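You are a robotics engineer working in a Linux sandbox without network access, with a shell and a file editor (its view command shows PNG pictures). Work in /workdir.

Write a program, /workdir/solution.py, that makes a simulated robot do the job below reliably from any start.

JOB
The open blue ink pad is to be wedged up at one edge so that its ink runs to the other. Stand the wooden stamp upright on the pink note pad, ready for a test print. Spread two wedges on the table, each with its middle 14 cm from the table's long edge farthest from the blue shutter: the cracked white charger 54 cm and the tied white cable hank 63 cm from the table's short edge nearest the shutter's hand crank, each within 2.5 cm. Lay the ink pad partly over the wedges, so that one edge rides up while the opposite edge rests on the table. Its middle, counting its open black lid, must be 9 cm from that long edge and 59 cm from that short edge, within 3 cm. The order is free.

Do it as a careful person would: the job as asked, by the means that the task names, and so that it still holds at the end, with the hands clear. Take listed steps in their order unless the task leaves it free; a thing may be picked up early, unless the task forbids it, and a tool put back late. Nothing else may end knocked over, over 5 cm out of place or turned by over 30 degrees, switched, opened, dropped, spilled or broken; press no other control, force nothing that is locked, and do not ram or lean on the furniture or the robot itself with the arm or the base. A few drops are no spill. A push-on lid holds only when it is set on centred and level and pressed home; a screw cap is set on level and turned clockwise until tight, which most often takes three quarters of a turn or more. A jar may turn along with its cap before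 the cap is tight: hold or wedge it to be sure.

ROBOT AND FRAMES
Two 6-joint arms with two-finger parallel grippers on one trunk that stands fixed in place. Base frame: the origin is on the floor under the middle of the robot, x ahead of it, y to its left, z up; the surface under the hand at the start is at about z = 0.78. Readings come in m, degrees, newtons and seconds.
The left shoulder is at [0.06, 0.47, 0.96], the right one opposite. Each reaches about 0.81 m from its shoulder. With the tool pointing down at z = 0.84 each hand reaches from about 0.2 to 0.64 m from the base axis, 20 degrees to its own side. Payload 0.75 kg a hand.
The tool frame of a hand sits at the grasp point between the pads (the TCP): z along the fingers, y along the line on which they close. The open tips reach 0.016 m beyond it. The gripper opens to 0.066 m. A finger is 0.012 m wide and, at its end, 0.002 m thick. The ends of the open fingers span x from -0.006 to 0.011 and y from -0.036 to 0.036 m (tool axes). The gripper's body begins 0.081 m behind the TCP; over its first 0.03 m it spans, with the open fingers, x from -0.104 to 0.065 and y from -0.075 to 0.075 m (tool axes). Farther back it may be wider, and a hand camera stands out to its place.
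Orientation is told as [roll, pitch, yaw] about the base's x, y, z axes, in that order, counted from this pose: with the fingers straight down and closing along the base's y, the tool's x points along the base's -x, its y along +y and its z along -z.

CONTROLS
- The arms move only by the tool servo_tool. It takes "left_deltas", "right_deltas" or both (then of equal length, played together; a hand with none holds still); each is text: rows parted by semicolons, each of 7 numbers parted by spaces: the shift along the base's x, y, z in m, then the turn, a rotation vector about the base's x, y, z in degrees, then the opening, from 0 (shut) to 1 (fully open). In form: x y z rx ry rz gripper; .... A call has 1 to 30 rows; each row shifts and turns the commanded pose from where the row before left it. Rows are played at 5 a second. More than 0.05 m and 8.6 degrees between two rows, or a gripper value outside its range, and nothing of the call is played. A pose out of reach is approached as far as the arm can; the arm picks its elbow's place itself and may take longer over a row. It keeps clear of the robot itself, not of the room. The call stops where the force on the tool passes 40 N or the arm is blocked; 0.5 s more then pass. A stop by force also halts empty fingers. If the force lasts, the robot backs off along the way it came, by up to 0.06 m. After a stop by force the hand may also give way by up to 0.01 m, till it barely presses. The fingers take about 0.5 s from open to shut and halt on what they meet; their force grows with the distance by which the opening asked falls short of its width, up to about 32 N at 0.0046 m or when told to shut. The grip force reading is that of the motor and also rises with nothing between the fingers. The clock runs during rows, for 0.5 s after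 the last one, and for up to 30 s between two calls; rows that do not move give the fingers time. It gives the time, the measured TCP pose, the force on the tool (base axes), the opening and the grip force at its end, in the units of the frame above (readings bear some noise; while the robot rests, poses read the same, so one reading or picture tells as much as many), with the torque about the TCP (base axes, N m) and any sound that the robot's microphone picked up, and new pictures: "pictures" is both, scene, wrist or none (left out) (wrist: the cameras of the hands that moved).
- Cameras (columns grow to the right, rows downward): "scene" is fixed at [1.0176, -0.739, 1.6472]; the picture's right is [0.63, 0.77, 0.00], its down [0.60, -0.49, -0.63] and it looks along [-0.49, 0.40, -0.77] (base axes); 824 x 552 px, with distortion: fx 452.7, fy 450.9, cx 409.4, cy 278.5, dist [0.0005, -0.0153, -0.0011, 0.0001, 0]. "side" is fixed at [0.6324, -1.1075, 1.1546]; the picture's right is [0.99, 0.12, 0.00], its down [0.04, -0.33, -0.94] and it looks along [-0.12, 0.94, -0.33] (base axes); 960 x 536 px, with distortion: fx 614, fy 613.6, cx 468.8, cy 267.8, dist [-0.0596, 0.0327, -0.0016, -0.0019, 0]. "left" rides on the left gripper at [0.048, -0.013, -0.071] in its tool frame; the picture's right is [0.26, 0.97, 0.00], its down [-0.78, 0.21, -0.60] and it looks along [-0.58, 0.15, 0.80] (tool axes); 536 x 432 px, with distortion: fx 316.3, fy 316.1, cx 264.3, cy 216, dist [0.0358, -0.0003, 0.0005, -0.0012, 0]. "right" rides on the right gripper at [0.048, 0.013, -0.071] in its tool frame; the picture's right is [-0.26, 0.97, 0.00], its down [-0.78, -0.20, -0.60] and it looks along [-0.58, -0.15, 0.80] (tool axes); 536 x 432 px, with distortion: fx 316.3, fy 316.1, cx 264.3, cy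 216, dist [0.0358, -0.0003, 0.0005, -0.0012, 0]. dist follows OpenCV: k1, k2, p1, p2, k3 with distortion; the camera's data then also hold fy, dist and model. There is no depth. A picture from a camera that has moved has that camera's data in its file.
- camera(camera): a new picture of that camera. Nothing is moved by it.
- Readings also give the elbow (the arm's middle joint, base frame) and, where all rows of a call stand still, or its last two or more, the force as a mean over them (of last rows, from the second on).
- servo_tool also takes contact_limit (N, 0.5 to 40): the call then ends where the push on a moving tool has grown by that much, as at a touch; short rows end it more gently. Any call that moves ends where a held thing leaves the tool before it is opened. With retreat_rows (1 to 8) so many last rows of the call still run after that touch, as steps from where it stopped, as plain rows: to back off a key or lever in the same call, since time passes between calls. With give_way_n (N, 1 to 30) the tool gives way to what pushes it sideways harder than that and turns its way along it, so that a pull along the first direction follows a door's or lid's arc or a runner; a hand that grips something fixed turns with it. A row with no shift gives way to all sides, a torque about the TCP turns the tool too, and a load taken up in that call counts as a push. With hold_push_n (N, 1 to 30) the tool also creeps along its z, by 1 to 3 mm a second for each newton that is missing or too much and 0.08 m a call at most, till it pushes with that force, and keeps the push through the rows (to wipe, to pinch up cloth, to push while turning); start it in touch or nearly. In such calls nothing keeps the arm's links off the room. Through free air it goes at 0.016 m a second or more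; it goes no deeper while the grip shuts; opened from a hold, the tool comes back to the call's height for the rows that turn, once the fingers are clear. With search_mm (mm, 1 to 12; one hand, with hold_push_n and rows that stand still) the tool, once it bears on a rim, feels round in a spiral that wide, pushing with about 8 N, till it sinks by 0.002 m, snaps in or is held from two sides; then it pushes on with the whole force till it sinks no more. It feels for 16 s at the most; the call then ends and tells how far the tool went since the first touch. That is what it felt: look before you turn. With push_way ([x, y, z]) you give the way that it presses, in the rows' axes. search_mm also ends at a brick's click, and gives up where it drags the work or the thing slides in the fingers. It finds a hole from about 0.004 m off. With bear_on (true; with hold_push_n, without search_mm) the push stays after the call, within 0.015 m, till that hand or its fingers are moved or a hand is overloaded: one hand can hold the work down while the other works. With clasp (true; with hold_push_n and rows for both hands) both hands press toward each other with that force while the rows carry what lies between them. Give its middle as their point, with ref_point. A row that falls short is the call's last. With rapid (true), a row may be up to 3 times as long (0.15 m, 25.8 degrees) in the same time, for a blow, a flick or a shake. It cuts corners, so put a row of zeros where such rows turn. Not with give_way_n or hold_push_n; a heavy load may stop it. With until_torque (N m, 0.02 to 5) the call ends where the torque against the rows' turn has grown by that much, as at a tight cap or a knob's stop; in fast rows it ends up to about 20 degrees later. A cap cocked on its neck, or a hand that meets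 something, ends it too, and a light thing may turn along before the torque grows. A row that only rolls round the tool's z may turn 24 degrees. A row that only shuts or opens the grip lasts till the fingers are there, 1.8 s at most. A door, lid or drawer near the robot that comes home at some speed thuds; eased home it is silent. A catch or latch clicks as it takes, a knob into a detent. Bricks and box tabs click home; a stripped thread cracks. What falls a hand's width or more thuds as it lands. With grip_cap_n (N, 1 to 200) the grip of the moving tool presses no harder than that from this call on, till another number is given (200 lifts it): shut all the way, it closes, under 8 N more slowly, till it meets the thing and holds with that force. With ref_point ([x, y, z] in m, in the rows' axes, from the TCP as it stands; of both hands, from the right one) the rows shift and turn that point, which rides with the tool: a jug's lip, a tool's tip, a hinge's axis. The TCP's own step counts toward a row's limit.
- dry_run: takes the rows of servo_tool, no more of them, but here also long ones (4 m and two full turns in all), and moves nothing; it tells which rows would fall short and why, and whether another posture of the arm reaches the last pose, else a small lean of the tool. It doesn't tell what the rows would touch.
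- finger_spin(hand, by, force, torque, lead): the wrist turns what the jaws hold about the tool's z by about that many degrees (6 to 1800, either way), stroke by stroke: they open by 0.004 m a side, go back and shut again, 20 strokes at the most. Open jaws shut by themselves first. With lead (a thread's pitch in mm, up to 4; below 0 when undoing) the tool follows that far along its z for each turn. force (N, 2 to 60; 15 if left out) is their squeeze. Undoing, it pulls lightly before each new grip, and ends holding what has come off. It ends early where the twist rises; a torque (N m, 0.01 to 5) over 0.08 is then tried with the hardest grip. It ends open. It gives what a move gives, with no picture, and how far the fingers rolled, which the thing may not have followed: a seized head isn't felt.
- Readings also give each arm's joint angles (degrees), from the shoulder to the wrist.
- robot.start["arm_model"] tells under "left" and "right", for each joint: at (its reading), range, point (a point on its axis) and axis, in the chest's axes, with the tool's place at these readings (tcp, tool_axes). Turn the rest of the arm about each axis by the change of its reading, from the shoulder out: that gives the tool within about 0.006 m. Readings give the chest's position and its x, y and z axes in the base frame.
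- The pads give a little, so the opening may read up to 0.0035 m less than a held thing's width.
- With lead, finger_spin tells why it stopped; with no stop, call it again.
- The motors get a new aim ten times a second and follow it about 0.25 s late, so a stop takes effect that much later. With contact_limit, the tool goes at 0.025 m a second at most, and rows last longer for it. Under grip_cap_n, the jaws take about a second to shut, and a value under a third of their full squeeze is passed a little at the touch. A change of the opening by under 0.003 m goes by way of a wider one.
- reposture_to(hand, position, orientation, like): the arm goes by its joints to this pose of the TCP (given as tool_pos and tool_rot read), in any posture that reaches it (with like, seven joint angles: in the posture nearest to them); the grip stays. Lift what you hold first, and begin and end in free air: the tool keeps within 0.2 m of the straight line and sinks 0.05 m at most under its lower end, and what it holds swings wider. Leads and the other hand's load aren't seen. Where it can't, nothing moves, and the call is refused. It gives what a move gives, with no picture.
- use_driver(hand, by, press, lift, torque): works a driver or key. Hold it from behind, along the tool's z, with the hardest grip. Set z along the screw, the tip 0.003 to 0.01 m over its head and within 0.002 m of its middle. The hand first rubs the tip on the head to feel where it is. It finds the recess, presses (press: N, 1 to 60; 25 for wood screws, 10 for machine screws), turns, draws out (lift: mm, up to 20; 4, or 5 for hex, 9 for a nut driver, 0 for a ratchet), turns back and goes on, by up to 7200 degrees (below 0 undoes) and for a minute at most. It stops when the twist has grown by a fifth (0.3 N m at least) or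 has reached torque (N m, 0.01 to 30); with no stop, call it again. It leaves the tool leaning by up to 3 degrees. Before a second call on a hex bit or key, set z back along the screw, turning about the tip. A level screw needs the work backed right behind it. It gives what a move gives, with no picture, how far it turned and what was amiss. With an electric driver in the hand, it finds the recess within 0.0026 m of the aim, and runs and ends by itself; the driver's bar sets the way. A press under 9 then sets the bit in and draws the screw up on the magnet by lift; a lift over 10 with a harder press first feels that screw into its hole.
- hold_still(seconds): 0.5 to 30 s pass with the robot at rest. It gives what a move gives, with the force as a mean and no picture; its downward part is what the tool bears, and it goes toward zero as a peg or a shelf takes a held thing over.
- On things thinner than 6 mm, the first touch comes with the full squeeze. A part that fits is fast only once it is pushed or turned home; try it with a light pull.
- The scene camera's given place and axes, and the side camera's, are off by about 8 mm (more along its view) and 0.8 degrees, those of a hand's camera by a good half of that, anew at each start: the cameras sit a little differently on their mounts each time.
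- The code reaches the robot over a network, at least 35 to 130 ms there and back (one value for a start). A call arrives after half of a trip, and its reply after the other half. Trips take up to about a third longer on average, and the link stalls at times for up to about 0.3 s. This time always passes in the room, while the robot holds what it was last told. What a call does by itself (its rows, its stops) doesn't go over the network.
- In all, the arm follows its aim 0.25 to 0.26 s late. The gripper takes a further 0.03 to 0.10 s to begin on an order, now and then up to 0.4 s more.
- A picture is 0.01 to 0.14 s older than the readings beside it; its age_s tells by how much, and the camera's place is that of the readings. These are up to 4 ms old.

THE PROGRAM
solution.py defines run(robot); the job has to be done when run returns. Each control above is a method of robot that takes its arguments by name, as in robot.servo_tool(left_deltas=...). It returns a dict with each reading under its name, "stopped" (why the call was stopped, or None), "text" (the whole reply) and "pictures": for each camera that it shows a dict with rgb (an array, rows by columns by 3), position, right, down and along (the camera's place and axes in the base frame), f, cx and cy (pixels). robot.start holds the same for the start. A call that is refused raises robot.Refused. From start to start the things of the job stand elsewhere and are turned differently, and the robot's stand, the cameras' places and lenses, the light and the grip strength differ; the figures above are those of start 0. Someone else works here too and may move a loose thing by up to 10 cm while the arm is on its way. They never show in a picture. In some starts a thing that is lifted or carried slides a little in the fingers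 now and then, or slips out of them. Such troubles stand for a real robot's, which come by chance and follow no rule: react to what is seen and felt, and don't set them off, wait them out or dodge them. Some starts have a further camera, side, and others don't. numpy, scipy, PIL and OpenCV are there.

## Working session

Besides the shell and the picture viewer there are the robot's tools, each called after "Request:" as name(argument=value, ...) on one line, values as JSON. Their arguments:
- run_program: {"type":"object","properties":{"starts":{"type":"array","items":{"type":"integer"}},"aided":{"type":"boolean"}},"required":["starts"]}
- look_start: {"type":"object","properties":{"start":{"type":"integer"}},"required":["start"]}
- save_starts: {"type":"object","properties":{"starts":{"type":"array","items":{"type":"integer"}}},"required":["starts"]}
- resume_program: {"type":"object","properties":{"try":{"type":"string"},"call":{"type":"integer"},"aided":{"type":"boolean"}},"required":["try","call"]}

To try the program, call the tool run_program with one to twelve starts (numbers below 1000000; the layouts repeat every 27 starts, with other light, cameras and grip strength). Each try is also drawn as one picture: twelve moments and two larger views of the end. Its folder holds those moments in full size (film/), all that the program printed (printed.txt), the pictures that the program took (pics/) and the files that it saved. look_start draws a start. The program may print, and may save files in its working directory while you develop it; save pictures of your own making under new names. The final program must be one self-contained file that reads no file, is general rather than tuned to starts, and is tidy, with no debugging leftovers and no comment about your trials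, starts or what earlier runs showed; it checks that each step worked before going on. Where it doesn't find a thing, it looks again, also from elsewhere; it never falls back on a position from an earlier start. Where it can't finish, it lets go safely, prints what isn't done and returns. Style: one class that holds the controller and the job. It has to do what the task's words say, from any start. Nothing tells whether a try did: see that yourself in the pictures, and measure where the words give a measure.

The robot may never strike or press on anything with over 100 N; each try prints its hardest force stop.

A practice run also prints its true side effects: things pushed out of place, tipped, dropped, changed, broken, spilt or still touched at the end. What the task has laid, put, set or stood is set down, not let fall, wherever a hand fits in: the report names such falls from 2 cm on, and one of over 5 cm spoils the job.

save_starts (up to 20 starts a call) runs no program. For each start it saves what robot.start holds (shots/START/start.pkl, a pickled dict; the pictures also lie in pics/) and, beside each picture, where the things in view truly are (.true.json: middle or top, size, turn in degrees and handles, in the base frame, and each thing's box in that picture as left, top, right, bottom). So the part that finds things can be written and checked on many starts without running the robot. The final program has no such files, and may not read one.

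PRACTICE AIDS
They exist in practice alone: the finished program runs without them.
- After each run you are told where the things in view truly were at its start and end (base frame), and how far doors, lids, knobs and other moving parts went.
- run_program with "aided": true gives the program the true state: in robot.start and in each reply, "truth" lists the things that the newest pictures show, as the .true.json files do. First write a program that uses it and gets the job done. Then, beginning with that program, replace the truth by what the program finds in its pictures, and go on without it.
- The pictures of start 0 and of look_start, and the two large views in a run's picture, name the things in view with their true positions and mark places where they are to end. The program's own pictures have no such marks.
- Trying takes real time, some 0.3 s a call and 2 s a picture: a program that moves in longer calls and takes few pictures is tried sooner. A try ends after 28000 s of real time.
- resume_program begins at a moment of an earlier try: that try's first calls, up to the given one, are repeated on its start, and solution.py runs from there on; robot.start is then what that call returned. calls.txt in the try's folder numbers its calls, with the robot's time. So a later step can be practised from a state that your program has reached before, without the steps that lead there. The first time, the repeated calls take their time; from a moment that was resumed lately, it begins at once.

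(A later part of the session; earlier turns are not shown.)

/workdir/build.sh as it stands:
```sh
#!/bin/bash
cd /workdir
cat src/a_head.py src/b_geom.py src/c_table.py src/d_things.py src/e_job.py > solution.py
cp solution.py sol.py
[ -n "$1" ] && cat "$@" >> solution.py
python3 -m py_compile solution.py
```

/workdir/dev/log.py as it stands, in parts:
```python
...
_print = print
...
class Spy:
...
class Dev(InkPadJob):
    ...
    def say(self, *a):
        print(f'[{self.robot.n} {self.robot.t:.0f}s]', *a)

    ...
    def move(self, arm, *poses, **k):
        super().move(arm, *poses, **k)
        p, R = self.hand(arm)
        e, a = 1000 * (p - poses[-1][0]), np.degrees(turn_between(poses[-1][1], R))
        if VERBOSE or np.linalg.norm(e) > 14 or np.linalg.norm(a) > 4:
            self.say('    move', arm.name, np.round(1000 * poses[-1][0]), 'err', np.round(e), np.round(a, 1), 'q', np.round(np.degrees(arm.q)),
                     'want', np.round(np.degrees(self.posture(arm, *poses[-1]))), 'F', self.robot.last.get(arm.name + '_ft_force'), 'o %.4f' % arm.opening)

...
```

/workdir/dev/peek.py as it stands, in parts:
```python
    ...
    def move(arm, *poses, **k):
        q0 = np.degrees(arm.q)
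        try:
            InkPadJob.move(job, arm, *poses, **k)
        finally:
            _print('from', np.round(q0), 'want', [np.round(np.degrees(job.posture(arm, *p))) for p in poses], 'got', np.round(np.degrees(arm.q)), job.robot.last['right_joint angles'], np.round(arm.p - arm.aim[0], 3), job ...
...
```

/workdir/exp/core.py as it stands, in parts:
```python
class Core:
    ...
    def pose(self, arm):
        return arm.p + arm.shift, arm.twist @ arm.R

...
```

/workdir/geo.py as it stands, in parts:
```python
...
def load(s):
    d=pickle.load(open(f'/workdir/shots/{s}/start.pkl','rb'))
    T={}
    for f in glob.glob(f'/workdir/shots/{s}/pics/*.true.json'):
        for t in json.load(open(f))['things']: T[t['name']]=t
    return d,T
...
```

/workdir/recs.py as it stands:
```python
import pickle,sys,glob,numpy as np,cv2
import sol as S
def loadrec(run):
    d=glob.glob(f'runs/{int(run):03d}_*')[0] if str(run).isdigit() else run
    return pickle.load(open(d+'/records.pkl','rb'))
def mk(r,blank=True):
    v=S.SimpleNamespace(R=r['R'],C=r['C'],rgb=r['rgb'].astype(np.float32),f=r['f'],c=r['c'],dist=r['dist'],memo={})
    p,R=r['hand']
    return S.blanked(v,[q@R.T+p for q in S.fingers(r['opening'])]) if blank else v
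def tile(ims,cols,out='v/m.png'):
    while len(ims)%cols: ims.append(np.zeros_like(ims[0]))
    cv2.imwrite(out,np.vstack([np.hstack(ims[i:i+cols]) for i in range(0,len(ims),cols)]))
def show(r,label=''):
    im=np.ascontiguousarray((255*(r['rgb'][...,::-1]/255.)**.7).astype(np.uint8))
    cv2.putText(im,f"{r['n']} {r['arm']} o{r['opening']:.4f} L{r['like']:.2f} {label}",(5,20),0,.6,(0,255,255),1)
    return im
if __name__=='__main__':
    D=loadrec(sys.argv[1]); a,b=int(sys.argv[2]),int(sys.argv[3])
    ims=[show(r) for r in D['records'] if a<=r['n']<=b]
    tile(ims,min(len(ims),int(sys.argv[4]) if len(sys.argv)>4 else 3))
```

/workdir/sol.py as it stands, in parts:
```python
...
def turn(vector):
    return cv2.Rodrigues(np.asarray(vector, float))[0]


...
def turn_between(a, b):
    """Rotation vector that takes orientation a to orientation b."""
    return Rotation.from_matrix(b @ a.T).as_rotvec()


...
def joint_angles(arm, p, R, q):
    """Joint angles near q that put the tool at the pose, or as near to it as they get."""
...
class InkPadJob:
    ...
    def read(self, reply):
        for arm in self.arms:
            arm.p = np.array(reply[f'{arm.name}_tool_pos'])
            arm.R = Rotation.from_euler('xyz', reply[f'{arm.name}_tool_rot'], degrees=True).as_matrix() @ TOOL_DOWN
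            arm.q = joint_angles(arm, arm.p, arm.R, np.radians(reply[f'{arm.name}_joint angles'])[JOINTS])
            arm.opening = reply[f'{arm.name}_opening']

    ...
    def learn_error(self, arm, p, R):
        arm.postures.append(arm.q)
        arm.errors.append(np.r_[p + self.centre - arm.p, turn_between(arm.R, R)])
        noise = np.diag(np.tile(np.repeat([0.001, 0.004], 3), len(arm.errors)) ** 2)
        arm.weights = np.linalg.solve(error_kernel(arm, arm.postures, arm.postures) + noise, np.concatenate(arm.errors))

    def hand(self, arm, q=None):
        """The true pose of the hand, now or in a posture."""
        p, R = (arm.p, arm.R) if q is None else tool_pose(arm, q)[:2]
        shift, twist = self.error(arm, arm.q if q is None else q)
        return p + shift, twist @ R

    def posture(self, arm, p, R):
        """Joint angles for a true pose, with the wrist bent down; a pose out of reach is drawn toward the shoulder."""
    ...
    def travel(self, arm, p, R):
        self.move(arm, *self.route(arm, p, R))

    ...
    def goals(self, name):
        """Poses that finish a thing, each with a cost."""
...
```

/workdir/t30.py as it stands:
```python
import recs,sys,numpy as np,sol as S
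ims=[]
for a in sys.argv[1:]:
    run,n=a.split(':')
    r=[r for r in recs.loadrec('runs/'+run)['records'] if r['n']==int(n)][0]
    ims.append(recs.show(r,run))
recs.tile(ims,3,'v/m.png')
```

```bash
cd /workdir && sed -n '18,200p' runs/025_start12/log.txt | cut -c1-220
```

```text
Looking again, because the left arm has not followed.
Looking again, because the left arm has not followed.
[33 122s]     move left [-397.  272. 1020.] err [ 2. -9. 39.] [ 7.6  4.  -0.1] q [ 44. -20. 111.  -1.  95.  17.] want [ 40. -26. 123.   2.  81.  13.] F [4.0, -4.8, 6.9] o 0.0661
[34 122s] survey pad -257 187 69 r0 p0 y0 | err -0 2 -0 y0 tilt0; stamp -116 -383 39 r0 p0 y-33 | err -4 -1 -0 y-6 tilt0; charger -284 -115 13 r0 p0 y152 | err -1 -2 -0 y-1 tilt0; hank -91 -173 8 r0 p0 y-179 | err -0 -1 
[38 138s]   spot hand charger 0.90/0.90 -284 -115 13 r0 p0 y152 | err -1 -2 -0 y-1 tilt0 loc 0.88
[38 138s] pick charger left skew 0 lean 13 roll 0 [  65.   57.   49.   -7.   64. -142.]
Looking again, because the left arm has not followed.
Looking again, because the left arm has not followed.
[42 155s]     move left [-397.  272. 1020.] err [-3. -1. 16.] [2.7 1.6 0. ] q [ 42. -25. 119.   1.  86.  15.] want [ 40. -26. 123.   2.  81.  13.] F [6.5, -7.0, 6.0] o 0.0661
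[43 155s] survey pad -257 187 69 r0 p0 y0 | err -0 2 -0 y0 tilt0; stamp -116 -383 39 r0 p0 y-33 | err -4 -1 -0 y-6 tilt0; charger -284 -115 13 r0 p0 y152 | err -1 -2 -0 y-1 tilt0; hank -91 -173 8 r0 p0 y-179 | err -0 -1 
[47 172s]   spot hand charger 0.90/0.90 -284 -115 13 r0 p0 y153 | err -1 -2 -0 y-0 tilt0 loc 0.87
[47 172s] pick charger left skew 0 lean 13 roll 0 [  65.   57.   49.   -7.   64. -142.]
Looking again, because the left arm has not followed.
Looking again, because the left arm has not followed.
[51 189s]     move left [-397.  272. 1020.] err [ 1. -8. 44.] [8.2 3.7 0.5] q [ 45. -20. 110.  -1.  96.  18.] want [ 40. -26. 123.   2.  81.  13.] F [3.8, -5.3, 6.6] o 0.0661
[52 189s] survey pad -257 187 69 r0 p0 y0 | err -0 2 -0 y0 tilt0; stamp -116 -383 39 r0 p0 y-33 | err -4 -1 -0 y-6 tilt0; charger -284 -115 13 r0 p0 y153 | err -1 -2 -0 y-0 tilt0; hank -91 -173 8 r0 p0 y-179 | err -0 -1 
[56 206s]   spot hand charger 0.90/0.90 -284 -115 13 r0 p0 y153 | err -1 -2 -0 y0 tilt0 loc 0.87
[56 206s] pick charger left skew 0 lean 13 roll 0 [  65.   57.   49.   -7.   64. -141.]
[57 214s]     move left [-280. -117.  866.] err [ -2.   6. -26.] [4.5 3.2 0.3] q [  64.   58.   37.   -6.   80. -144.] want [  65.   52.   44.   -7.   73. -143.] F [15.2, -31.1, -1.8] o 0.0661
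[58 215s]   spot hand charger 0.22/0.27 -280 -119 13 r0 p0 y151 | err 3 -6 -0 y-2 tilt0 loc -0.65
[59 218s]     move left [-283. -117.  833.] err [ 2. -4. 17.] [-1.4 -0.4 -0.3] q [  65.   52.   47.   -6.   68. -145.] want [  65.   54.   48.   -7.   67. -144.] F [14.4, -29.0, -2.1] o 0.0661
[62 223s]   descend empty x1 from [-8.  5. 37.] err [ 0.  1. -1.] [ 0.1 -0.3  0.2] F [-12.2, 22.7, 3.0]
[64 226s]   held 0.0451
[65 234s]     move left [-235.   77.  817.] err [-0. -4. 17.] [ 3.5 -0.5  0.1] q [ 50.  42.  70.  -8.  80. -33.] want [ 49.  41.  75.  -6.  73. -35.] F [3.0, -4.2, 5.6] o 0.0451
[66 235s] put charger -234 71 13 r0 p0 y-84 
[69 239s]   descend charger x1 from [ 1.  0. 15.] err [0. 0. 5.] [-0.1 -0.6  0.2] F [3.8, -1.5, 4.0]
[70 240s]   let go from 0.0451 F [2.0, -1.8, -2.9]
[74 248s]   spot hand charger 0.65/0.69 -235 68 13 r0 p0 y-84 | err -1 -4 -0 y1 tilt0 loc 0.95
[76 253s] survey pad -257 187 69 r0 p0 y0 | err -0 2 -0 y0 tilt0; stamp -116 -383 39 r0 p0 y-33 | err -4 -1 -0 y-6 tilt0; hank -91 -173 8 r0 p0 y-179 | err -0 -1 -0 y-179 tilt0 undone ['hank', 'stamp', 'pad']
[80 270s]   spot hand hank 0.80/0.80 -90 -173 8 r0 p0 y-180 | err 1 -1 -0 y-180 tilt0 loc 0.94
[80 270s] pick hank right skew 0 lean 13 roll 0 [39. 52. 59. -8. 58. 45.]
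[82 276s]   spot hand hank 0.72/0.72 -90 -175 8 r0 p0 y-179 | err 1 -3 -0 y-179 tilt0 loc 0.83
[85 282s]   descend empty x1 from [-10.  -1.  34.] err [-1. -1. -0.] [0.2 0.3 0.5] F [-19.0, -13.8, 2.2]
[87 285s]   held 0.0173
[89 289s] put hank -249 -21 8 r0 p0 y-174 
[91 293s]   descend hank x1 from [ 1.  1. 15.] err [ 0. -0.  3.] [ 0.3 -0.3 -0.2] F [-3.2, -5.6, 6.9]
[92 294s]   let go from 0.0173 F [-0.9, -1.8, 0.2]
[97 304s]   spot hand hank 0.79/0.79 -249 -19 8 r0 p0 y-174 | err 0 0 -0 y-179 tilt0 loc 0.91
[98 310s]     move right [-397. -386. 1020.] err [ 1.  2. 16.] [ 0.5 -2.   0.4] q [ 39. -28. 122.   1.  83.  16.] want [ 38. -27. 124.   1.  82.  15.] F [8.5, 8.5, 5.0] o 0.0659
[99 310s] survey pad -257 187 69 r0 p0 y0 | err -0 2 -0 y0 tilt0; stamp -116 -383 39 r0 p0 y-33 | err -4 -1 -0 y-6 tilt0 undone ['stamp', 'pad']
[101 321s]   spot hand notes 1.00/1.00 -266 -430 5 r0 p0 y122 | err 0 -2 -0 y1 tilt0 loc 0.86
[103 326s]   spot hand stamp 0.90/0.90 -112 -383 39 r0 p0 y152 | err -0 -1 -0 y179 tilt0 loc 0.89
[103 326s] pick stamp right skew 0 lean 0 roll 0 [ 17.  33.  86.   2.  60. -14.]
[105 331s]   spot hand stamp 0.93/0.93 -112 -382 39 r0 p0 y153 | err -0 -0 -0 y180 tilt0 loc 0.90
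[110 340s]   descend empty x1 from [ 1. -1. 35.] err [-0.  0.  1.] [ 0.5 -0.1  0.1] F [4.6, 0.0, 6.2]
[112 343s]   held 0.0262
[114 346s]   spot hand notes 0.47/0.79 -266 -431 5 r0 p0 y120 | err 0 -3 -0 y-1 tilt0 loc 0.86
[114 346s] put stamp -266 -430 49 r0 p0 y122 
[116 350s]   descend stamp x1 from [-0.  2. 16.] err [ 1. -0.  2.] [ 0.1 -0.2  0. ] F [2.9, 1.4, 14.9]
[117 351s]   let go from 0.0262 F [5.2, 2.1, 0.7]
[122 359s]   spot hand stamp 0.89/0.89 -265 -429 49 r0 p0 y-51 | err 1 -1 -0 y8 tilt0 loc 0.90
[124 363s] survey pad -257 187 69 r0 p0 y0 | err -0 2 -0 y0 tilt0 undone ['pad']
[126 376s]   spot hand charger 0.48/0.65 -234 68 13 r0 p0 y-83 | err 0 -4 -0 y2 tilt0 loc 0.89
[126 376s]   spot hand hank 0.67/0.67 -248 -21 8 r0 p0 y-173 | err 1 -2 -0 y-178 tilt0 loc 0.89
[128 381s]   spot hand pad 0.91/0.96 -259 185 69 r0 p0 y1 | err -2 0 -0 y1 tilt0 loc 0.96
[128 381s] pick pad left skew 0 lean 0 roll 0 [ 30.  21. 101.   2.  56. -62.]
[130 390s]   spot hand pad 0.46/0.78 -259 185 69 r0 p0 y1 | err -2 -0 -0 y1 tilt0 loc 0.93
[133 396s]   descend empty x1 from [-1.  1. 25.] err [ 1. -1.  4.] [-0.1 -0.3 -0.3] F [4.2, -1.4, 16.8]
[136 400s]   held 0.0021
DROPPED pad 0.37 [-267.  108.  842.] tilt 24 yaw 7.0
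Looking again, because forced drop.
[139 403s]   let go from 0.0000 F None
[143 411s]   spot hand pad 0.61/0.79 -262 106 8 r0 p0 y6 | err 8 -9 -54 y-1 tilt24 loc 0.94
[145 418s]   spot scene pad 0.76/0.76 -284 133 39 r26 p0 y9 | err -14 18 -23 y2 tilt24 
[147 428s]   spot hand pad 0.51/0.72 -264 108 18 r4 p5 y5 | err 6 -7 -44 y-2 tilt24 loc 0.94
[149 433s]   spot hand pad 0.59/0.79 -262 107 8 r0 p0 y4 | err 8 -8 -54 y-3 tilt24 loc 0.92
[149 433s] survey pad -262 107 8 r0 p0 y4 | err 8 -8 -54 y-3 tilt24 undone ['pad']
Not done: pad.
cpu 143 s, robot 440 s, calls 150
SCORE charger 6,1 z13 t0 y-85 | hank -9,1 z8 t0 y5 | stamp 0,0 z49 t0 y-59 | pad 20,95 z62 t24 y7
```

```bash
cd /workdir && sed -n '1,18p' runs/025_start12/log.txt | cut -c1-220; sed -n '36,44p' runs/025_start12/calls.txt | cut -c1-420; python3 t30.py 025_start12:143 025_start12:147 025_start12:149 025_start12:38 025_start12:58 025_start12:47
```

```text
plan {'pad': (0.37, 0)}
[4 7s] survey pad -257 187 69 r0 p0 y0 | err -0 2 -0 y0 tilt0; notes -266 -430 5 r0 p0 y122 | err 0 -2 -0 y1 tilt0; stamp -116 -383 39 r0 p0 y-33 | err -4 -1 -0 y-6 tilt0; charger -229 -195 13 r0 p0 y151 | err 0 -1 -0 y-
[8 26s]   spot hand charger 0.94/0.94 -230 -194 13 r0 p0 y151 | err -1 -0 -0 y-1 tilt0 loc 0.94
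[8 26s] pick charger right skew 0 lean 33 roll -7 [ 57.  39.  89. -38.  62. 108.]
[10 34s]   spot hand charger -0.29/-0.29 None loc 0.72
Looking again, because the charger is not where it was.
[10 34s]   let go from 0.0658 F [0.7, 3.3, 5.2]
[15 53s]   spot hand charger 0.95/0.95 -284 -114 13 r0 p0 y153 | err -1 -1 -0 y-0 tilt0 loc 0.93
[15 53s] survey pad -257 187 69 r0 p0 y0 | err -0 2 -0 y0 tilt0; stamp -116 -383 39 r0 p0 y-33 | err -4 -1 -0 y-6 tilt0; charger -284 -114 13 r0 p0 y153 | err -1 -1 -0 y-0 tilt0; hank -91 -173 8 r0 p0 y-179 | err -0 -1 -
[20 71s]   spot hand charger 0.90/0.90 -284 -115 13 r0 p0 y154 | err -1 -2 -0 y1 tilt0 loc 0.88
[20 71s] pick charger left skew 0 lean 13 roll 0 [  65.   57.   48.   -8.   65. -141.]
Looking again, because the left arm has not followed.
Looking again, because the left arm has not followed.
[24 88s]     move left [-397.  272. 1020.] err [ 3. -9. 44.] [7.  3.3 0.1] q [ 44. -20. 110.  -1.  95.  17.] want [ 41. -26. 123.   2.  81.  13.] F [7.3, -8.1, 5.1] o 0.0661
[25 88s] survey pad -257 187 69 r0 p0 y0 | err -0 2 -0 y0 tilt0; stamp -116 -383 39 r0 p0 y-33 | err -4 -1 -0 y-6 tilt0; charger -284 -115 13 r0 p0 y154 | err -1 -2 -0 y1 tilt0; hank -91 -173 8 r0 p0 y-179 | err -0 -1 -0
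[29 105s]   spot hand charger 0.91/0.91 -284 -115 13 r0 p0 y152 | err -1 -2 -0 y-1 tilt0 loc 0.88
[29 105s] pick charger left skew 0 lean 13 roll 0 [  65.   57.   49.   -7.   64. -142.]
Looking again, because the left arm has not followed.
36 134.2 s servo_tool
37 137.8 s servo_tool
38 138.5 s servo_tool
39 146.2 s servo_tool
40 148.1 s servo_tool
41 149.3 s servo_tool
42 155.3 s servo_tool
43 155.4 s camera
44 167.0 s servo_tool
```

View /workdir/v/m.png

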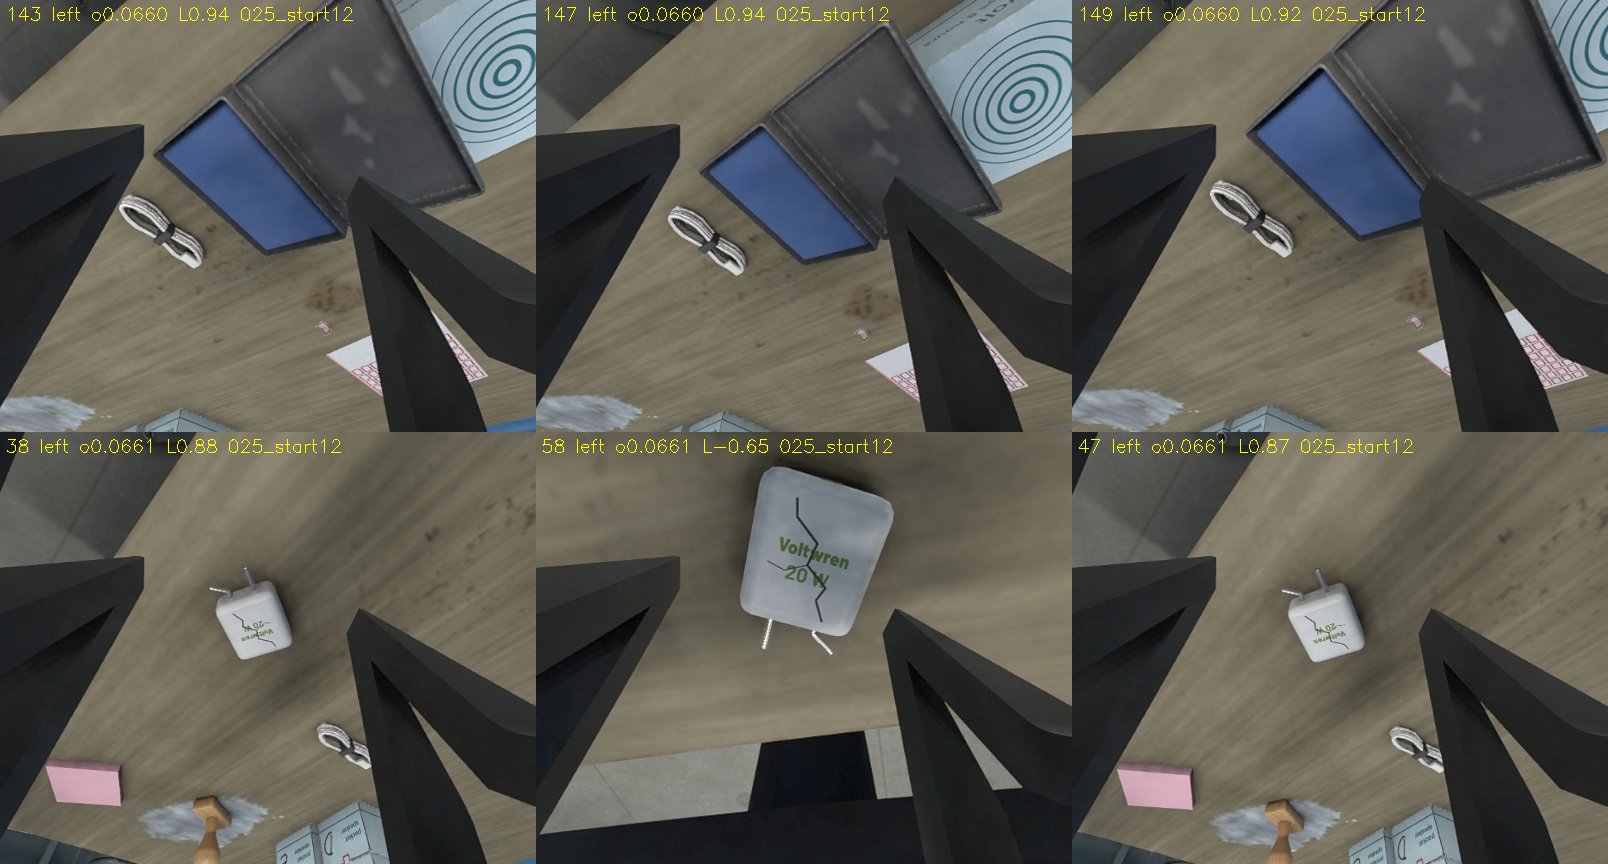

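```bash
cd /workdir && python3 - <<'EOF'
p='dev/log.py'; s=open(p).read()
s=s.replace("""        super().move(arm, *poses, **k)
""","""        q0 = arm.q
        try:
            super().move(arm, *poses, **k)
        except RuntimeError:
            self.say('    MOVE FAILED', arm.name, 'from', np.round(np.degrees(q0)), 'via', [np.round(np.degrees(self.posture(arm, *x))).tolist() for x in poses], 'at', self.robot.last.get(arm.name + '_joint angles'),
                     'off', np.round(1000 * (arm.p - arm.aim[0])), np.round(np.degrees(turn_between(arm.aim[1], arm.R))), 'F', self.robot.last.get(arm.name + '_ft_force'), self.robot.last['text'][:300].replace('\\n', ' '))
            raise
""")
open(p,'w').write(s)
EOF
./build.sh dev/log.py; cat dev/peek.py | head -30
```

```text
def run(robot):
    s = robot.start
    _print({k: s[k] for k in s if k.startswith('right_')}, 'arm_model' in s)
    job = Dev(Spy(robot))
    job.centre = np.array([0.63, 0.05, 0])
    arm = job.arms[1]
    def move(arm, *poses, **k):
        q0 = np.degrees(arm.q)
        try:
            InkPadJob.move(job, arm, *poses, **k)
        finally:
            _print('from', np.round(q0), 'want', [np.round(np.degrees(job.posture(arm, *p))) for p in poses], 'got', np.round(np.degrees(arm.q)), job.robot.last['right_joint angles'], np.round(arm.p - arm.aim[0], 3), job.robot.last['text'][:200])
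    job.move = move
    for _ in range(3):
        job.attempt(job.clear_away)
    _print(_LOG)
```

Request:
run_program(starts=[12], aided=true)

```text
start 12: the program ran to its end; ended at 265 s after 98 calls; force stops 0; side effects: none; picture: runs/026_start12/film.png
truly, at the start (base frame, m): rubber stamp middle [0.518, -0.332, 0.819], turned -27.0 degrees; sticky notes middle [0.364, -0.378, 0.785], turned 121.0 degrees; cracked wall charger middle [0.401, -0.144, 0.793], turned -118.0 degrees; packing table top [0.63, 0.05, 0.78], turned -90.0 degrees; tied cable hank middle [0.539, -0.122, 0.788], turned -90.0 degrees; ink pad middle [0.373, 0.235, 0.849], turned 0.0 degrees; flap of the unsealed speaker box middle [0.371, 0.185, 0.812], turned to 0.0 degrees (shut 0.0, open 70.0); unsealed speaker box middle [0.371, 0.25, 0.811], turned 0.0 degrees; seal label middle [0.657, -0.232, 0.899], turned 94.0 degrees; seal end of the sealed speaker box marked f middle [0.661, -0.232, 0.903], turned to 90.0 degrees (shut 0.0, open 90.0); flap of the sealed speaker box marked f middle [0.658, -0.231, 0.874], turned to -0.0 degrees (shut 0.0, open 70.0); seal end of the loosely sealed speaker box middle [0.657, -0.321, 0.907], turned to 22.0 degrees (shut 0.0, open 90.0); seal label middle [0.655, -0.321, 0.899], turned 95.0 degrees; curled stray label middle [0.588, 0.078, 0.78], turned 115.0 degrees; curled stray label end middle [0.594, 0.081, 0.784], turned to -64.0 degrees (shut 0.0, open 90.0); seal label middle [0.657, -0.229, 0.837], turned 97.0 degrees
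truly, at the end (base frame, m): rubber stamp middle [0.366, -0.377, 0.829], turned -59.0 degrees; sticky notes middle [0.364, -0.378, 0.785], turned 121.0 degrees; cracked wall charger middle [0.394, 0.123, 0.793], turned 5.0 degrees; packing table top [0.63, 0.05, 0.78], turned -90.0 degrees; tied cable hank middle [0.381, 0.031, 0.788], turned -84.0 degrees; ink pad middle [0.336, 0.072, 0.803], turned 8.0 degrees; unsealed speaker box middle [0.371, 0.25, 0.811], turned 0.0 degrees; pocket speaker middle [0.371, 0.256, 0.805], turned 0.0 degrees; flap of the unsealed speaker box middle [0.371, 0.185, 0.812], turned to 0.0 degrees (shut 0.0, open 70.0); seal end of the loosely sealed speaker box middle [0.657, -0.321, 0.907], turned to 22.0 degrees (shut 0.0, open 90.0); seal label middle [0.655, -0.321, 0.899], turned 95.0 degrees
truly, parts that move: flap of the unsealed speaker box turns from 0 (shut) to 70 (open) degrees: 0 at the start, 0 to 0 on the way, 0 at the end; seal end of the sealed speaker box marked f turns from 0 (shut) to 90 (open) degrees: 90 at the start, 90 to 90 on the way, 90 at the end; flap of the sealed speaker box marked f turns from 0 (shut) to 70 (open) degrees: -0 at the start, -0 to -0 on the way, -0 at the end; seal end of the loosely sealed speaker box turns from 0 (shut) to 90 (open) degrees: 22 at the start, 22 to 22 on the way, 22 at the end; curled stray label end turns from 0 (shut) to 90 (open) degrees: -64 at the start, -64 to -64 on the way, -64 at the end; flap of the loosely sealed speaker box turns from 0 (shut) to 70 (open) degrees: -0 at the start, -0 to -0 on the way, -0 at the end; flap of the sealed speaker box marked d turns from 0 (shut) to 70 (open) degrees: 0 at the start, 0 to 0 on the way, 0 at the end; second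 strip of backing paper turns from 0 (shut) to 100 (open) degrees: -4 at the start, -4 to -4 on the way, -4 at the end
The job is done.
cpu 92 s, robot 258 s, calls 97
SCORE charger 4,3 z13 t0 y-85 | hank -9,1 z8 t0 y6 | stamp 2,1 z49 t0 y-59 | pad -4,2 z23 t16 y8
```

```bash
cd /workdir && python3 - <<'EOF'
import recs,numpy as np
D=recs.loadrec('runs/025_start12')
R=[r for r in D['records'] if r['n']<=38 and r['arm']=='left' and r['like']>0]
r=R[-1]
L=lambda a:'np.array(%s)'%np.round(a,6).tolist()
s=f'''

def run(robot):
    import pickle
    if 'arm_model' not in robot.start: _print('no model')
    job = Dev(Spy(robot))
    job.centre = {L(D['centre'])}
    job.poses = {{{', '.join(f"{k!r}: {L(v)}" for k,v in r['poses'].items())}}}
    arm = job.arms[0]
    keep = arm.q, arm.p, arm.R
'''
for x in R:
    s+=f"    arm.q, arm.p, arm.R = {L(x['q'])}, {L(x['read'][0])}, {L(x['read'][1])}\n    job.learn_error(arm, {L(x['hand'][0])}, {L(x['hand'][1])})\n"
s+='''    arm.q, arm.p, arm.R = keep
    plan = job.plan('charger', job.goals('charger'), [arm])
    p, R, _ = plan.pick
    play = job.play
    def stepwise(arm, rows, **o):
        for k in range(0, len(rows), 30):
            _print(len(rows), np.round(np.array(rows)[k:k+30:3] * (1000, 1000, 1000, 1, 1, 1)).tolist())
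        return play(arm, rows, **o)
    job.play = stepwise
    try:
        job.travel(arm, p - 0.065 * R[:, 2] + 0.015 * R[:, 0], R)
    except RuntimeError as e:
        _print(e)
    _print(np.degrees(arm.limits).round())
    _print('\\n'.join(_LOG))
'''
open('dev/peek2.py','w').write(s)
EOF
./build.sh dev/log.py dev/peek2.py
```

```text
(no output)
```

Request:
resume_program(try="025_start12", call=38, aided=true)

```text
start 12: the program ran to its end; ended at 142 s after 2 calls; force stops 0; side effects: none; picture: runs/027_start12/film.png
truly, at the start (base frame, m): rubber stamp middle [0.518, -0.332, 0.819], turned -27.0 degrees; sticky notes middle [0.364, -0.378, 0.785], turned 121.0 degrees; cracked wall charger middle [0.401, -0.144, 0.793], turned -118.0 degrees; packing table top [0.63, 0.05, 0.78], turned -90.0 degrees; tied cable hank middle [0.539, -0.122, 0.788], turned -90.0 degrees; ink pad middle [0.373, 0.235, 0.849], turned 0.0 degrees; flap of the unsealed speaker box middle [0.371, 0.185, 0.812], turned to 0.0 degrees (shut 0.0, open 70.0); unsealed speaker box middle [0.371, 0.25, 0.811], turned 0.0 degrees; seal label middle [0.657, -0.232, 0.899], turned 94.0 degrees; seal end of the sealed speaker box marked f middle [0.661, -0.232, 0.903], turned to 90.0 degrees (shut 0.0, open 90.0); flap of the sealed speaker box marked f middle [0.658, -0.231, 0.874], turned to -0.0 degrees (shut 0.0, open 70.0); seal end of the loosely sealed speaker box middle [0.657, -0.321, 0.907], turned to 22.0 degrees (shut 0.0, open 90.0); seal label middle [0.655, -0.321, 0.899], turned 95.0 degrees; curled stray label middle [0.588, 0.078, 0.78], turned 115.0 degrees; curled stray label end middle [0.594, 0.081, 0.784], turned to -64.0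 degrees (shut 0.0, open 90.0); seal label middle [0.657, -0.229, 0.837], turned 97.0 degrees
truly, at the end (base frame, m): rubber stamp middle [0.518, -0.332, 0.819], turned -27.0 degrees; sticky notes middle [0.364, -0.378, 0.785], turned 121.0 degrees; cracked wall charger middle [0.347, -0.063, 0.793], turned -117.0 degrees; packing table top [0.63, 0.05, 0.78], turned -90.0 degrees; tied cable hank middle [0.539, -0.122, 0.788], turned -90.0 degrees; ink pad middle [0.373, 0.235, 0.849], turned 0.0 degrees; flap of the unsealed speaker box middle [0.371, 0.185, 0.812], turned to 0.0 degrees (shut 0.0, open 70.0); unsealed speaker box middle [0.371, 0.25, 0.811], turned 0.0 degrees; curled stray label end middle [0.594, 0.081, 0.784], turned to -64.0 degrees (shut 0.0, open 90.0); curled stray label middle [0.588, 0.078, 0.78], turned 115.0 degrees; label sheet middle [0.656, 0.125, 0.78], turned -83.0 degrees; seal end of the loosely sealed speaker box middle [0.657, -0.321, 0.907], turned to 22.0 degrees (shut 0.0, open 90.0); seal label middle [0.655, -0.321, 0.899], turned 95.0 degrees
truly, parts that move: flap of the unsealed speaker box turns from 0 (shut) to 70 (open) degrees: 0 at the start, 0 to 0 on the way, 0 at the end; seal end of the sealed speaker box marked f turns from 0 (shut) to 90 (open) degrees: 90 at the start, 90 to 90 on the way, 90 at the end; flap of the sealed speaker box marked f turns from 0 (shut) to 70 (open) degrees: -0 at the start, -0 to -0 on the way, -0 at the end; seal end of the loosely sealed speaker box turns from 0 (shut) to 90 (open) degrees: 22 at the start, 22 to 22 on the way, 22 at the end; curled stray label end turns from 0 (shut) to 90 (open) degrees: -64 at the start, -64 to -64 on the way, -64 at the end; flap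 of the loosely sealed speaker box turns from 0 (shut) to 70 (open) degrees: -0 at the start, -0 to -0 on the way, -0 at the end; flap of the sealed speaker box marked d turns from 0 (shut) to 70 (open) degrees: 0 at the start, 0 to 0 on the way, 0 at the end; second strip of backing paper turns from 0 (shut) to 100 (open) degrees: -4 at the start, -4 to -4 on the way, -4 at the end
41 [[-4.0, 3.0, 18.0, -2.0, -3.0, 0.0], [-4.0, -4.0, -0.0, 1.0, -1.0, -7.0], [-4.0, -4.0, -0.0, 1.0, -1.0, -7.0], [-4.0, -4.0, -0.0, 1.0, -1.0, -7.0], [-4.0, -4.0, 0.0, 1.0, -1.0, -7.0], [-3.0, -6.0, -2.0, 1.0, -1.0, -7.0], [-4.0, -4.0, -0.0, 1.0, -1.0, -7.0], [-4.0, -4.0, -0.0, 1.0, -1.0, -7.0], [-4.0, -4.0, -0.0, 1.0, -1.0, -7.0], [-4.0, -4.0, -0.0, 1.0, -1.0, -7.0]]
41 [[4.0, -8.0, -24.0, 0.0, -0.0, 0.0], [3.0, -7.0, -22.0, -0.0, 0.0, 0.0], [5.0, -7.0, -22.0, -0.0, 0.0, 0.0], [4.0, -8.0, -22.0, -0.0, 0.0, 0.0]]
the left arm stopped: stopped in row 11 (left hand): the arm was blocked; the commanded pose is now the measured one
[[-175.  175.]
 [-104.   70.]
 [   2.  178.]
 [-175.  175.]
 [-105.  126.]
 [-175.  175.]]
  [2] STOP stopped in row 11 (left hand): the arm was blocked; the commanded pose is now the measured one
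[2 142s]     MOVE FAILED left from [ 46.  37.  23.  -3. 118.  15.] via [[46.0, 30.0, 31.0, -3.0, 112.0, 15.0], [65.0, 31.0, 31.0, -7.0, 107.0, -149.0], [65.0, 52.0, 44.0, -7.0, 73.0, -144.0]] at [49.6, 45.8, 0.0, 1.2, 2.2, 123.3, -34.6] off [ 42. 148. 273.] [-18.  20. 122.] F [-4.3, 3.8, -3.8] time_s: 141.9 left_tool_pos: [0.3853, 0.0772, 1.1339] left_tool_rot: [4.2, -9.0, -85.9] left_ft_force: [-4.3, 3.8, -3.8] left_wrist_torque: [0.21, 0.07, 0.06] left_opening: 0.0661 left_finger_force: 0.0 left_joint angles: [49.6, 45.8, 0.0, 1.2, 2.2, 123.3, -34.6] left_elbow: [0.2253, 0.2742, 1.1278]
```

```bash
cd /workdir && ls src_old exp; grep -n "def move" -A32 src_old/e_job.py | head -70; grep -h "    move" runs/02[0-6]*/log.txt | grep -v "1020.\]" | awk '{print}' | cut -c1-200 | shuf -n 25 --random-source=solution.py
```

```text
exp:
base.py
core.py
e1.py
e2.py
e3.py
e4.py
p1.py
p2.py
p3.py
p4.py

src_old:
a_head.py
b_geom.py
c_table.py
d_things.py
e_job.py
78:    def move(self, arm, *poses, step=0.025):
79-        """Go through the poses in straight lines, with each joint led by as much as its friction holds it back."""
80-        q, aim, rows = arm.q, tool_pose(arm, arm.q + arm.lag), []
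81-        for pose in poses:
82-            q_from, q_to = q, self.posture(arm, *pose)
83-            p_from, p_to = tool_pose(arm, q_from)[0], tool_pose(arm, q_to)[0]
84-            count = int(max(np.linalg.norm(p_to - p_from), 0.22 * abs(q_to - q_from).max()) / step) + 1
85-            for share in np.arange(1, count + 1) / count:
86-                between = q_from + share * (q_to - q_from)
87-                ahead = joint_angles(arm, p_from + share * (p_to - p_from), tool_pose(arm, between)[1], between)
88-                arm.lag = np.clip(arm.lag + 15 * (ahead - q), -FRICTION_LAG, FRICTION_LAG)
89-                q, before, aim = ahead, aim, tool_pose(arm, ahead + arm.lag)
90-                row = np.r_[aim[0] - before[0], np.degrees(turn_between(before[1], aim[1]))]
91-                parts = int(max(np.linalg.norm(row[:3]) / 0.045, np.linalg.norm(row[3:]) / 8)) + 1
92-                rows += [row / parts] * parts
93-        self.play(arm, rows + [np.zeros(6)])
94-
95-    def settle(self, arm, p, R):
96-        """Correct what is left of a move's error, in free air."""
97-        for _ in range(2):
98-            at, axes = self.hand(arm)
99-            if np.linalg.norm((at - p) * (1, 1, 0.5)) > 0.002 or np.linalg.norm(turn_between(axes, R)) > 0.02:
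100-                self.move(arm, (p, R))
101-
102-    def grip(self, arm, opening):
103-        if opening != arm.order:
104-            arm.order = opening
105-            self.play(arm, [np.zeros(6)] * 3)
106-
107-    def obstacles(self, *ignored):
108-        stand = np.array([-TABLE[0] / 2 - 0.22, 0, TABLE_Z]), np.eye(3), np.array([0.2, 1.0, 0.07])
109-        return [stand] + [solid for name, pose in self.poses.items() if name not in (*ignored, 'sheet')
110-                          for solid in solids(name, pose)]
[189 434s]     move left [-326.   54.  926.] err [ -0.   0. -14.] [1.  0.5 0.2] q [64. 39. 61. -2. 81.  3.] want [64. 37. 60. -2. 81.  3.] F [2.6, -7.4, 5.2] o 0.0654
[65 234s]     move left [-235.   77.  817.] err [-0. -4. 17.] [ 3.5 -0.5  0.1] q [ 50.  42.  70.  -8.  80. -33.] want [ 49.  41.  75.  -6.  73. -35.] F [3.0, -4.2, 5.6] o 0.0451
[27 83s]     move left [-120. -159.  822.] err [ -1.   2. -15.] [1.3 0.6 0. ] q [  60.   62.   44.  -33.   57. -105.] want [  60.   60.   45.  -33.   56. -105.] F [-1.1, 3.4, -9.6] o 0.0473
[40 98s]     move left [-149.   30.  822.] err [ -3.   3. -14.] [ 1.1  1.2 -0.3] q [ 50.  55.  52. -15.  64.  58.] want [ 50.  53.  52. -15.  64.  58.] F [-2.5, 1.4, -8.6] o 0.0176
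[15 42s]     move right [-108.  -78.  823.] err [ -1.  -2. -14.] [-0.9  0.9 -0.1] q [ 45.  54.  64. -41.  26.  48.] want [ 45.  52.  64. -40.  26.  48.] F [13.8, 15.7, -11.4] o 0.0467
[42 114s]     move left [-255.   51.  936.] err [ -2.   1. -14.] [ 0.5  0.2 -0.4] q [54. 38. 59. -0. 83.  2.] want [53. 38. 57.  0. 85.  2.] F [9.6, -11.7, 6.0] o 0.0659
[101 311s]     move right [-140. -261.  964.] err [ -1.  -0. -16.] [-0.5  1.6  0.3] q [23. 38. 55.  3. 90.  3.] want [23. 36. 54.  3. 90.  3.] F [26.6, 11.1, 4.1] o 0.0655
[77 236s]     move left [-289.  -26.  837.] err [ -1.   4. -15.] [1.6 0.9 0.5] q [ 66.  51.  64. -40.  62.  91.] want [ 67.  49.  64. -40.  61.  91.] F [10.7, -21.3, -6.0] o 0.0602
[27 77s]     move right [-320.  -87.  910.] err [ -2.  -4. -14.] [-0.6  0.8  0.1] q [54. 38. 64.  3. 78.  2.] want [55. 37. 63.  3. 79.  2.] F [5.5, 6.1, 4.7] o 0.0662
[111 274s]     move right [-256.  -22.  818.] err [ 6.  0. 14.] [-1.2 -2.2 -0.1] q [ 68.  40.  85. -55.  48.  93.] want [ 68.  40.  86. -54.  45.  94.] F [9.1, 18.4, -9.0] o 0.0200
[40 98s]     move left [-212.   60.  830.] err [ 2. -3. 16.] [ 3.8 -0.9 -0.1] q [ 57.  46.  70. -27.  98. 150.] want [ 56.  45.  74. -24.  92. 151.] F [10.6, -14.0, -7.4] o 0.0466
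[322 869s]     move right [-231.   11.  851.] err [ -1. -52.   7.] [ -3.4   3.4 -41.5] q [ 47.  66.  23.   3. 101.  -9.] want [ 51.  60.  31.   0.  91. -47.] F [2.7, 1.4, 3.3] o 0.0024
[29 94s]     move left [-233.   54.  886.] err [ 4. -5. 24.] [ 3.2 -1.4  0.5] q [ 55.  49.  46. -18. 104. -46.] want [ 54.  46.  55. -15.  96. -45.] F [6.8, -10.7, 3.2] o 0.0451
[250 619s]     move left [-165.  211.  819.] err [ 5. -6. 20.] [-1.1 -2.2 -0.5] q [ 29.  22. 106. -11.  57. -59.] want [ 29.  24. 106. -11.  56. -59.] F [-0.7, -2.7, 33.6] o 0.0367
[120 287s]     move right [-272.  -29.  888.] err [ -5. -10. -16.] [-1.3  0.8  0.3] q [65. 58. 31.  3. 92. 11.] want [65. 56. 31.  3. 92. 11.] F [0.6, 1.0, -7.9] o 0.0601
[277 742s]     move right [-160. -192.  924.] err [3. 2. 1.] [ 0.3  4.1 -0.3] q [30. 46. 44.  3. 94.  2.] want [31. 41. 53.  1. 87.  2.] F [9.0, 5.1, -4.1] o 0.0662
[38 102s]     move left [-149.   30.  823.] err [ -3.   3. -14.] [1.2 1.2 0.1] q [ 50.  55.  52. -15.  65.  57.] want [ 50.  53.  52. -15.  64.  57.] F [-2.2, 2.1, -9.3] o 0.0175
[40 113s]     move right [-138. -120.  936.] err [  0.   3. -17.] [-1.   1.3 -0.1] q [33. 39. 57.  4. 86.  1.] want [33. 37. 58.  4. 85.  0.] F [-0.2, -1.6, 1.7] o 0.0661
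[83 222s]     move right [-255. -249.  865.] err [ 4.  1. 15.] [ 2.2 -0.   0. ] q [ 34.  12. 112.   4.  50. -34.] want [ 35.  13. 113.   2.  49. -32.] F [12.4, 8.0, -5.5] o 0.0266
[238 642s]     move right [-241.    8.  851.] err [-14. -20.   6.] [-0.  -0.6 -0.2] q [ 51.  60.  31.  -0.  91. -41.] want [ 51.  60.  31.  -0.  91. -41.] F [-11.0, -13.8, -0.2] o 0.0018
[24 73s]     move right [-319.  -77.  936.] err [ 3.  3. 23.] [-3.3  2.   0.1] q [ 65.  44.  40.   6. 102.  -6.] want [65. 39. 54.  5. 90. -5.] F [-4.3, -9.9, -1.7] o 0.0661
[41 101s]     move left [-249.  -21.  820.] err [ 3. -1. 15.] [-0.6 -1.3 -0. ] q [ 62.  50.  57. -19.  67.  76.] want [ 61.  51.  57. -18.  67.  76.] F [1.5, -4.2, 5.6] o 0.0176
[110 270s]     move right [-26. -44. 820.] err [ -2.  -2. -14.] [-0.4  1.   0.1] q [ 41.  59.  50. -17.  35.  20.] want [ 41.  58.  50. -17.  35.  20.] F [6.0, 7.3, -8.4] o 0.0200
[59 218s]     move left [-283. -117.  833.] err [ 2. -4. 17.] [-1.4 -0.4 -0.3] q [  65.   52.   47.   -6.   68. -145.] want [  65.   54.   48.   -7.   67. -144.] F [14.4, -29.0, -2.1] o 0.0661
[115 289s]     move left [-326.   54.  926.] err [  3.   2. -15.] [ 0.9  0.3 -0.2] q [63. 38. 61. -2. 80.  3.] want [64. 37. 60. -2. 81.  3.] F [4.2, -7.9, 5.6] o 0.0658
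```

```bash
cd /workdir && cat > dev/cmd.py <<'EOF'


class Dev(Dev):
    """Tracks the commanded pose."""
    track = []

    def play(self, arm, rows, **o):
        if not hasattr(arm, 'cmd'):
            arm.cmd = arm.p, arm.R
        q0 = arm.q
        for row in rows:
            row = np.round(row, 5)
            arm.cmd = arm.cmd[0] + row[:3], turn(np.radians(row[3:])) @ arm.cmd[1]
        stopped = False
        try:
            return super().play(arm, rows, **o)
        except RuntimeError:
            arm.cmd, stopped = (arm.p, arm.R), True
            raise
        finally:
            self.track.append(dict(n=self.robot.n, arm=arm.name, q0=q0, q=arm.q, qc=joint_angles(arm, *arm.cmd, arm.q), lag=arm.lag.copy(), dp=arm.cmd[0] - arm.p, rows=len(rows),
                                   moved=abs(np.array(rows)).max() > 0, load=arm.load and arm.load.name, z=self.hand(arm)[0][2], stopped=stopped, text=self.robot.last.get('text', '')[:0]))
            pickle.dump(self.track, open('track.pkl', 'wb'))
EOF
./build.sh dev/log.py dev/cmd.py
```

```text
(no output)
```

Request:
run_program(starts=[5,18], aided=true)

```text
start 5: the program ran to its end; ended at 281 s after 103 calls; force stops 0; side effects: none; picture: runs/028_start5/film.png
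truly, at the start (base frame, m): rubber stamp middle [0.504, -0.237, 0.819], turned -100.0 degrees; sticky notes middle [0.454, -0.097, 0.785], turned -173.0 degrees; cracked wall charger middle [0.571, -0.027, 0.793], turned -60.0 degrees; packing table top [0.68, 0.05, 0.78], turned -90.0 degrees; tied cable hank middle [0.568, -0.09, 0.788], turned -90.0 degrees; ink pad middle [0.5, 0.34, 0.849], turned 0.0 degrees; flap of the unsealed speaker box middle [0.5, 0.275, 0.812], turned to 0.0 degrees (shut 0.0, open 70.0); unsealed speaker box middle [0.5, 0.34, 0.811], turned 0.0 degrees; seal label middle [0.707, -0.232, 0.899], turned 94.0 degrees; seal end of the sealed speaker box marked f middle [0.711, -0.232, 0.903], turned to 90.0 degrees (shut 0.0, open 90.0); flap of the sealed speaker box marked f middle [0.708, -0.231, 0.874], turned to -0.0 degrees (shut 0.0, open 70.0); seal label middle [0.707, -0.229, 0.837], turned 97.0 degrees; seal end of the loosely sealed speaker box middle [0.707, -0.321, 0.907], turned to 22.0 degrees (shut 0.0, open 90.0); seal label middle [0.705, -0.321, 0.899], turned 95.0 degrees; flap of the sealed speaker box marked d middle [0.709, -0.23, 0.812], turned to 0.0 degrees (shut 0.0, open 70.0); flap of the loosely sealed speaker box middle [0.707, -0.322, 0.874], turned to -0.0 degrees (shut 0.0, open 70.0)
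truly, at the end (base frame, m): rubber stamp middle [0.452, -0.097, 0.829], turned -76.0 degrees; sticky notes middle [0.454, -0.097, 0.785], turned -173.0 degrees; cracked wall charger middle [0.447, 0.127, 0.793], turned -5.0 degrees; packing table top [0.68, 0.05, 0.78], turned -90.0 degrees; tied cable hank middle [0.433, 0.031, 0.788], turned -85.0 degrees; ink pad middle [0.389, 0.075, 0.803], turned 9.0 degrees; unsealed speaker box middle [0.5, 0.34, 0.811], turned 0.0 degrees; flap of the unsealed speaker box middle [0.5, 0.275, 0.812], turned to 0.0 degrees (shut 0.0, open 70.0)
truly, parts that move: flap of the unsealed speaker box turns from 0 (shut) to 70 (open) degrees: 0 at the start, 0 to 0 on the way, 0 at the end; seal end of the sealed speaker box marked f turns from 0 (shut) to 90 (open) degrees: 90 at the start, 90 to 90 on the way, 90 at the end; flap of the sealed speaker box marked f turns from 0 (shut) to 70 (open) degrees: -0 at the start, -0 to -0 on the way, -0 at the end; seal end of the loosely sealed speaker box turns from 0 (shut) to 90 (open) degrees: 22 at the start, 22 to 22 on the way, 22 at the end; flap of the sealed speaker box marked d turns from 0 (shut) to 70 (open) degrees: 0 at the start, 0 to 0 on the way, 0 at the end; flap of the loosely sealed speaker box turns from 0 (shut) to 70 (open) degrees: -0 at the start, -0 to -0 on the way, -0 at the end; second strip of backing paper turns from 0 (shut) to 100 (open) degrees: -4 at the start, -4 to -4 on the way, -4 at the end; end of the label in the tenth column of the first  turns from 0 (shut) to 90 (open) degrees: -0 at the start, -0 to -0 on the way, -0 at the end
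The job is done.
cpu 83 s, robot 274 s, calls 102
SCORE charger 7,7 z13 t0 y-95 | hank -7,1 z8 t0 y5 | stamp -2,0 z49 t0 y-76 | pad -1,5 z23 t16 y9

start 18: the program ran to its end; ended at 269 s after 107 calls; force stops 0; side effects: none; picture: runs/028_start18/film.png
truly, at the start (base frame, m): rubber stamp middle [0.555, -0.351, 0.819], turned -124.0 degrees; sticky notes middle [0.402, -0.332, 0.785], turned -28.0 degrees; cracked wall charger middle [0.652, -0.152, 0.793], turned -142.0 degrees; packing table top [0.63, -0.05, 0.78], turned -90.0 degrees; tied cable hank middle [0.511, 0.081, 0.788], turned -90.0 degrees; ink pad middle [0.45, 0.258, 0.849], turned 0.0 degrees; flap of the unsealed speaker box middle [0.45, 0.193, 0.812], turned to 0.0 degrees (shut 0.0, open 70.0); unsealed speaker box middle [0.45, 0.258, 0.811], turned 0.0 degrees; curled stray label middle [0.588, -0.022, 0.78], turned 115.0 degrees; curled stray label end middle [0.594, -0.019, 0.784], turned to -64.0 degrees (shut 0.0, open 90.0); seal label middle [0.657, -0.332, 0.899], turned 94.0 degrees; seal end of the sealed speaker box marked f middle [0.661, -0.332, 0.903], turned to 90.0 degrees (shut 0.0, open 90.0); label sheet middle [0.656, 0.025, 0.78], turned -83.0 degrees; flap of the sealed speaker box marked f middle [0.658, -0.331, 0.874], turned to -0.0 degrees (shut 0.0, open 70.0); seal end of the loosely sealed speaker box middle [0.657, -0.421, 0.907], turned to 22.0 degrees (shut 0.0, open 90.0); seal label middle [0.655, -0.421, 0.899], turned 95.0 degrees
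truly, at the end (base frame, m): rubber stamp middle [0.404, -0.333, 0.829], turned -117.0 degrees; sticky notes middle [0.402, -0.332, 0.785], turned -28.0 degrees; cracked wall charger middle [0.395, 0.021, 0.793], turned -80.0 degrees; packing table top [0.63, -0.05, 0.78], turned -90.0 degrees; tied cable hank middle [0.384, -0.073, 0.788], turned -83.0 degrees; ink pad middle [0.335, -0.022, 0.802], turned 5.0 degrees; unsealed speaker box middle [0.45, 0.258, 0.811], turned 0.0 degrees; flap of the unsealed speaker box middle [0.45, 0.193, 0.812], turned to 0.0 degrees (shut 0.0, open 70.0)
truly, parts that move: flap of the unsealed speaker box turns from 0 (shut) to 70 (open) degrees: 0 at the start, 0 to 0 on the way, 0 at the end; curled stray label end turns from 0 (shut) to 90 (open) degrees: -64 at the start, -64 to -64 on the way, -64 at the end; seal end of the sealed speaker box marked f turns from 0 (shut) to 90 (open) degrees: 90 at the start, 90 to 90 on the way, 90 at the end; flap of the sealed speaker box marked f turns from 0 (shut) to 70 (open) degrees: -0 at the start, -0 to -0 on the way, -0 at the end; seal end of the loosely sealed speaker box turns from 0 (shut) to 90 (open) degrees: 22 at the start, 22 to 22 on the way, 22 at the end; flap of the loosely sealed speaker box turns from 0 (shut) to 70 (open) degrees: -0 at the start, -0 to -0 on the way, -0 at the end; flap of the sealed speaker box marked d turns from 0 (shut) to 70 (open) degrees: 0 at the start, 0 to 0 on the way, 0 at the end; second strip of backing paper turns from 0 (shut) to 100 (open) degrees: -4 at the start, -4 to -4 on the way, -4 at the end
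The job is done.
cpu 78 s, robot 262 s, calls 106
SCORE charger 5,1 z13 t0 y-170 | hank -6,-3 z8 t0 y7 | stamp 2,-1 z49 t0 y-117 | pad -5,8 z22 t14 y5
```

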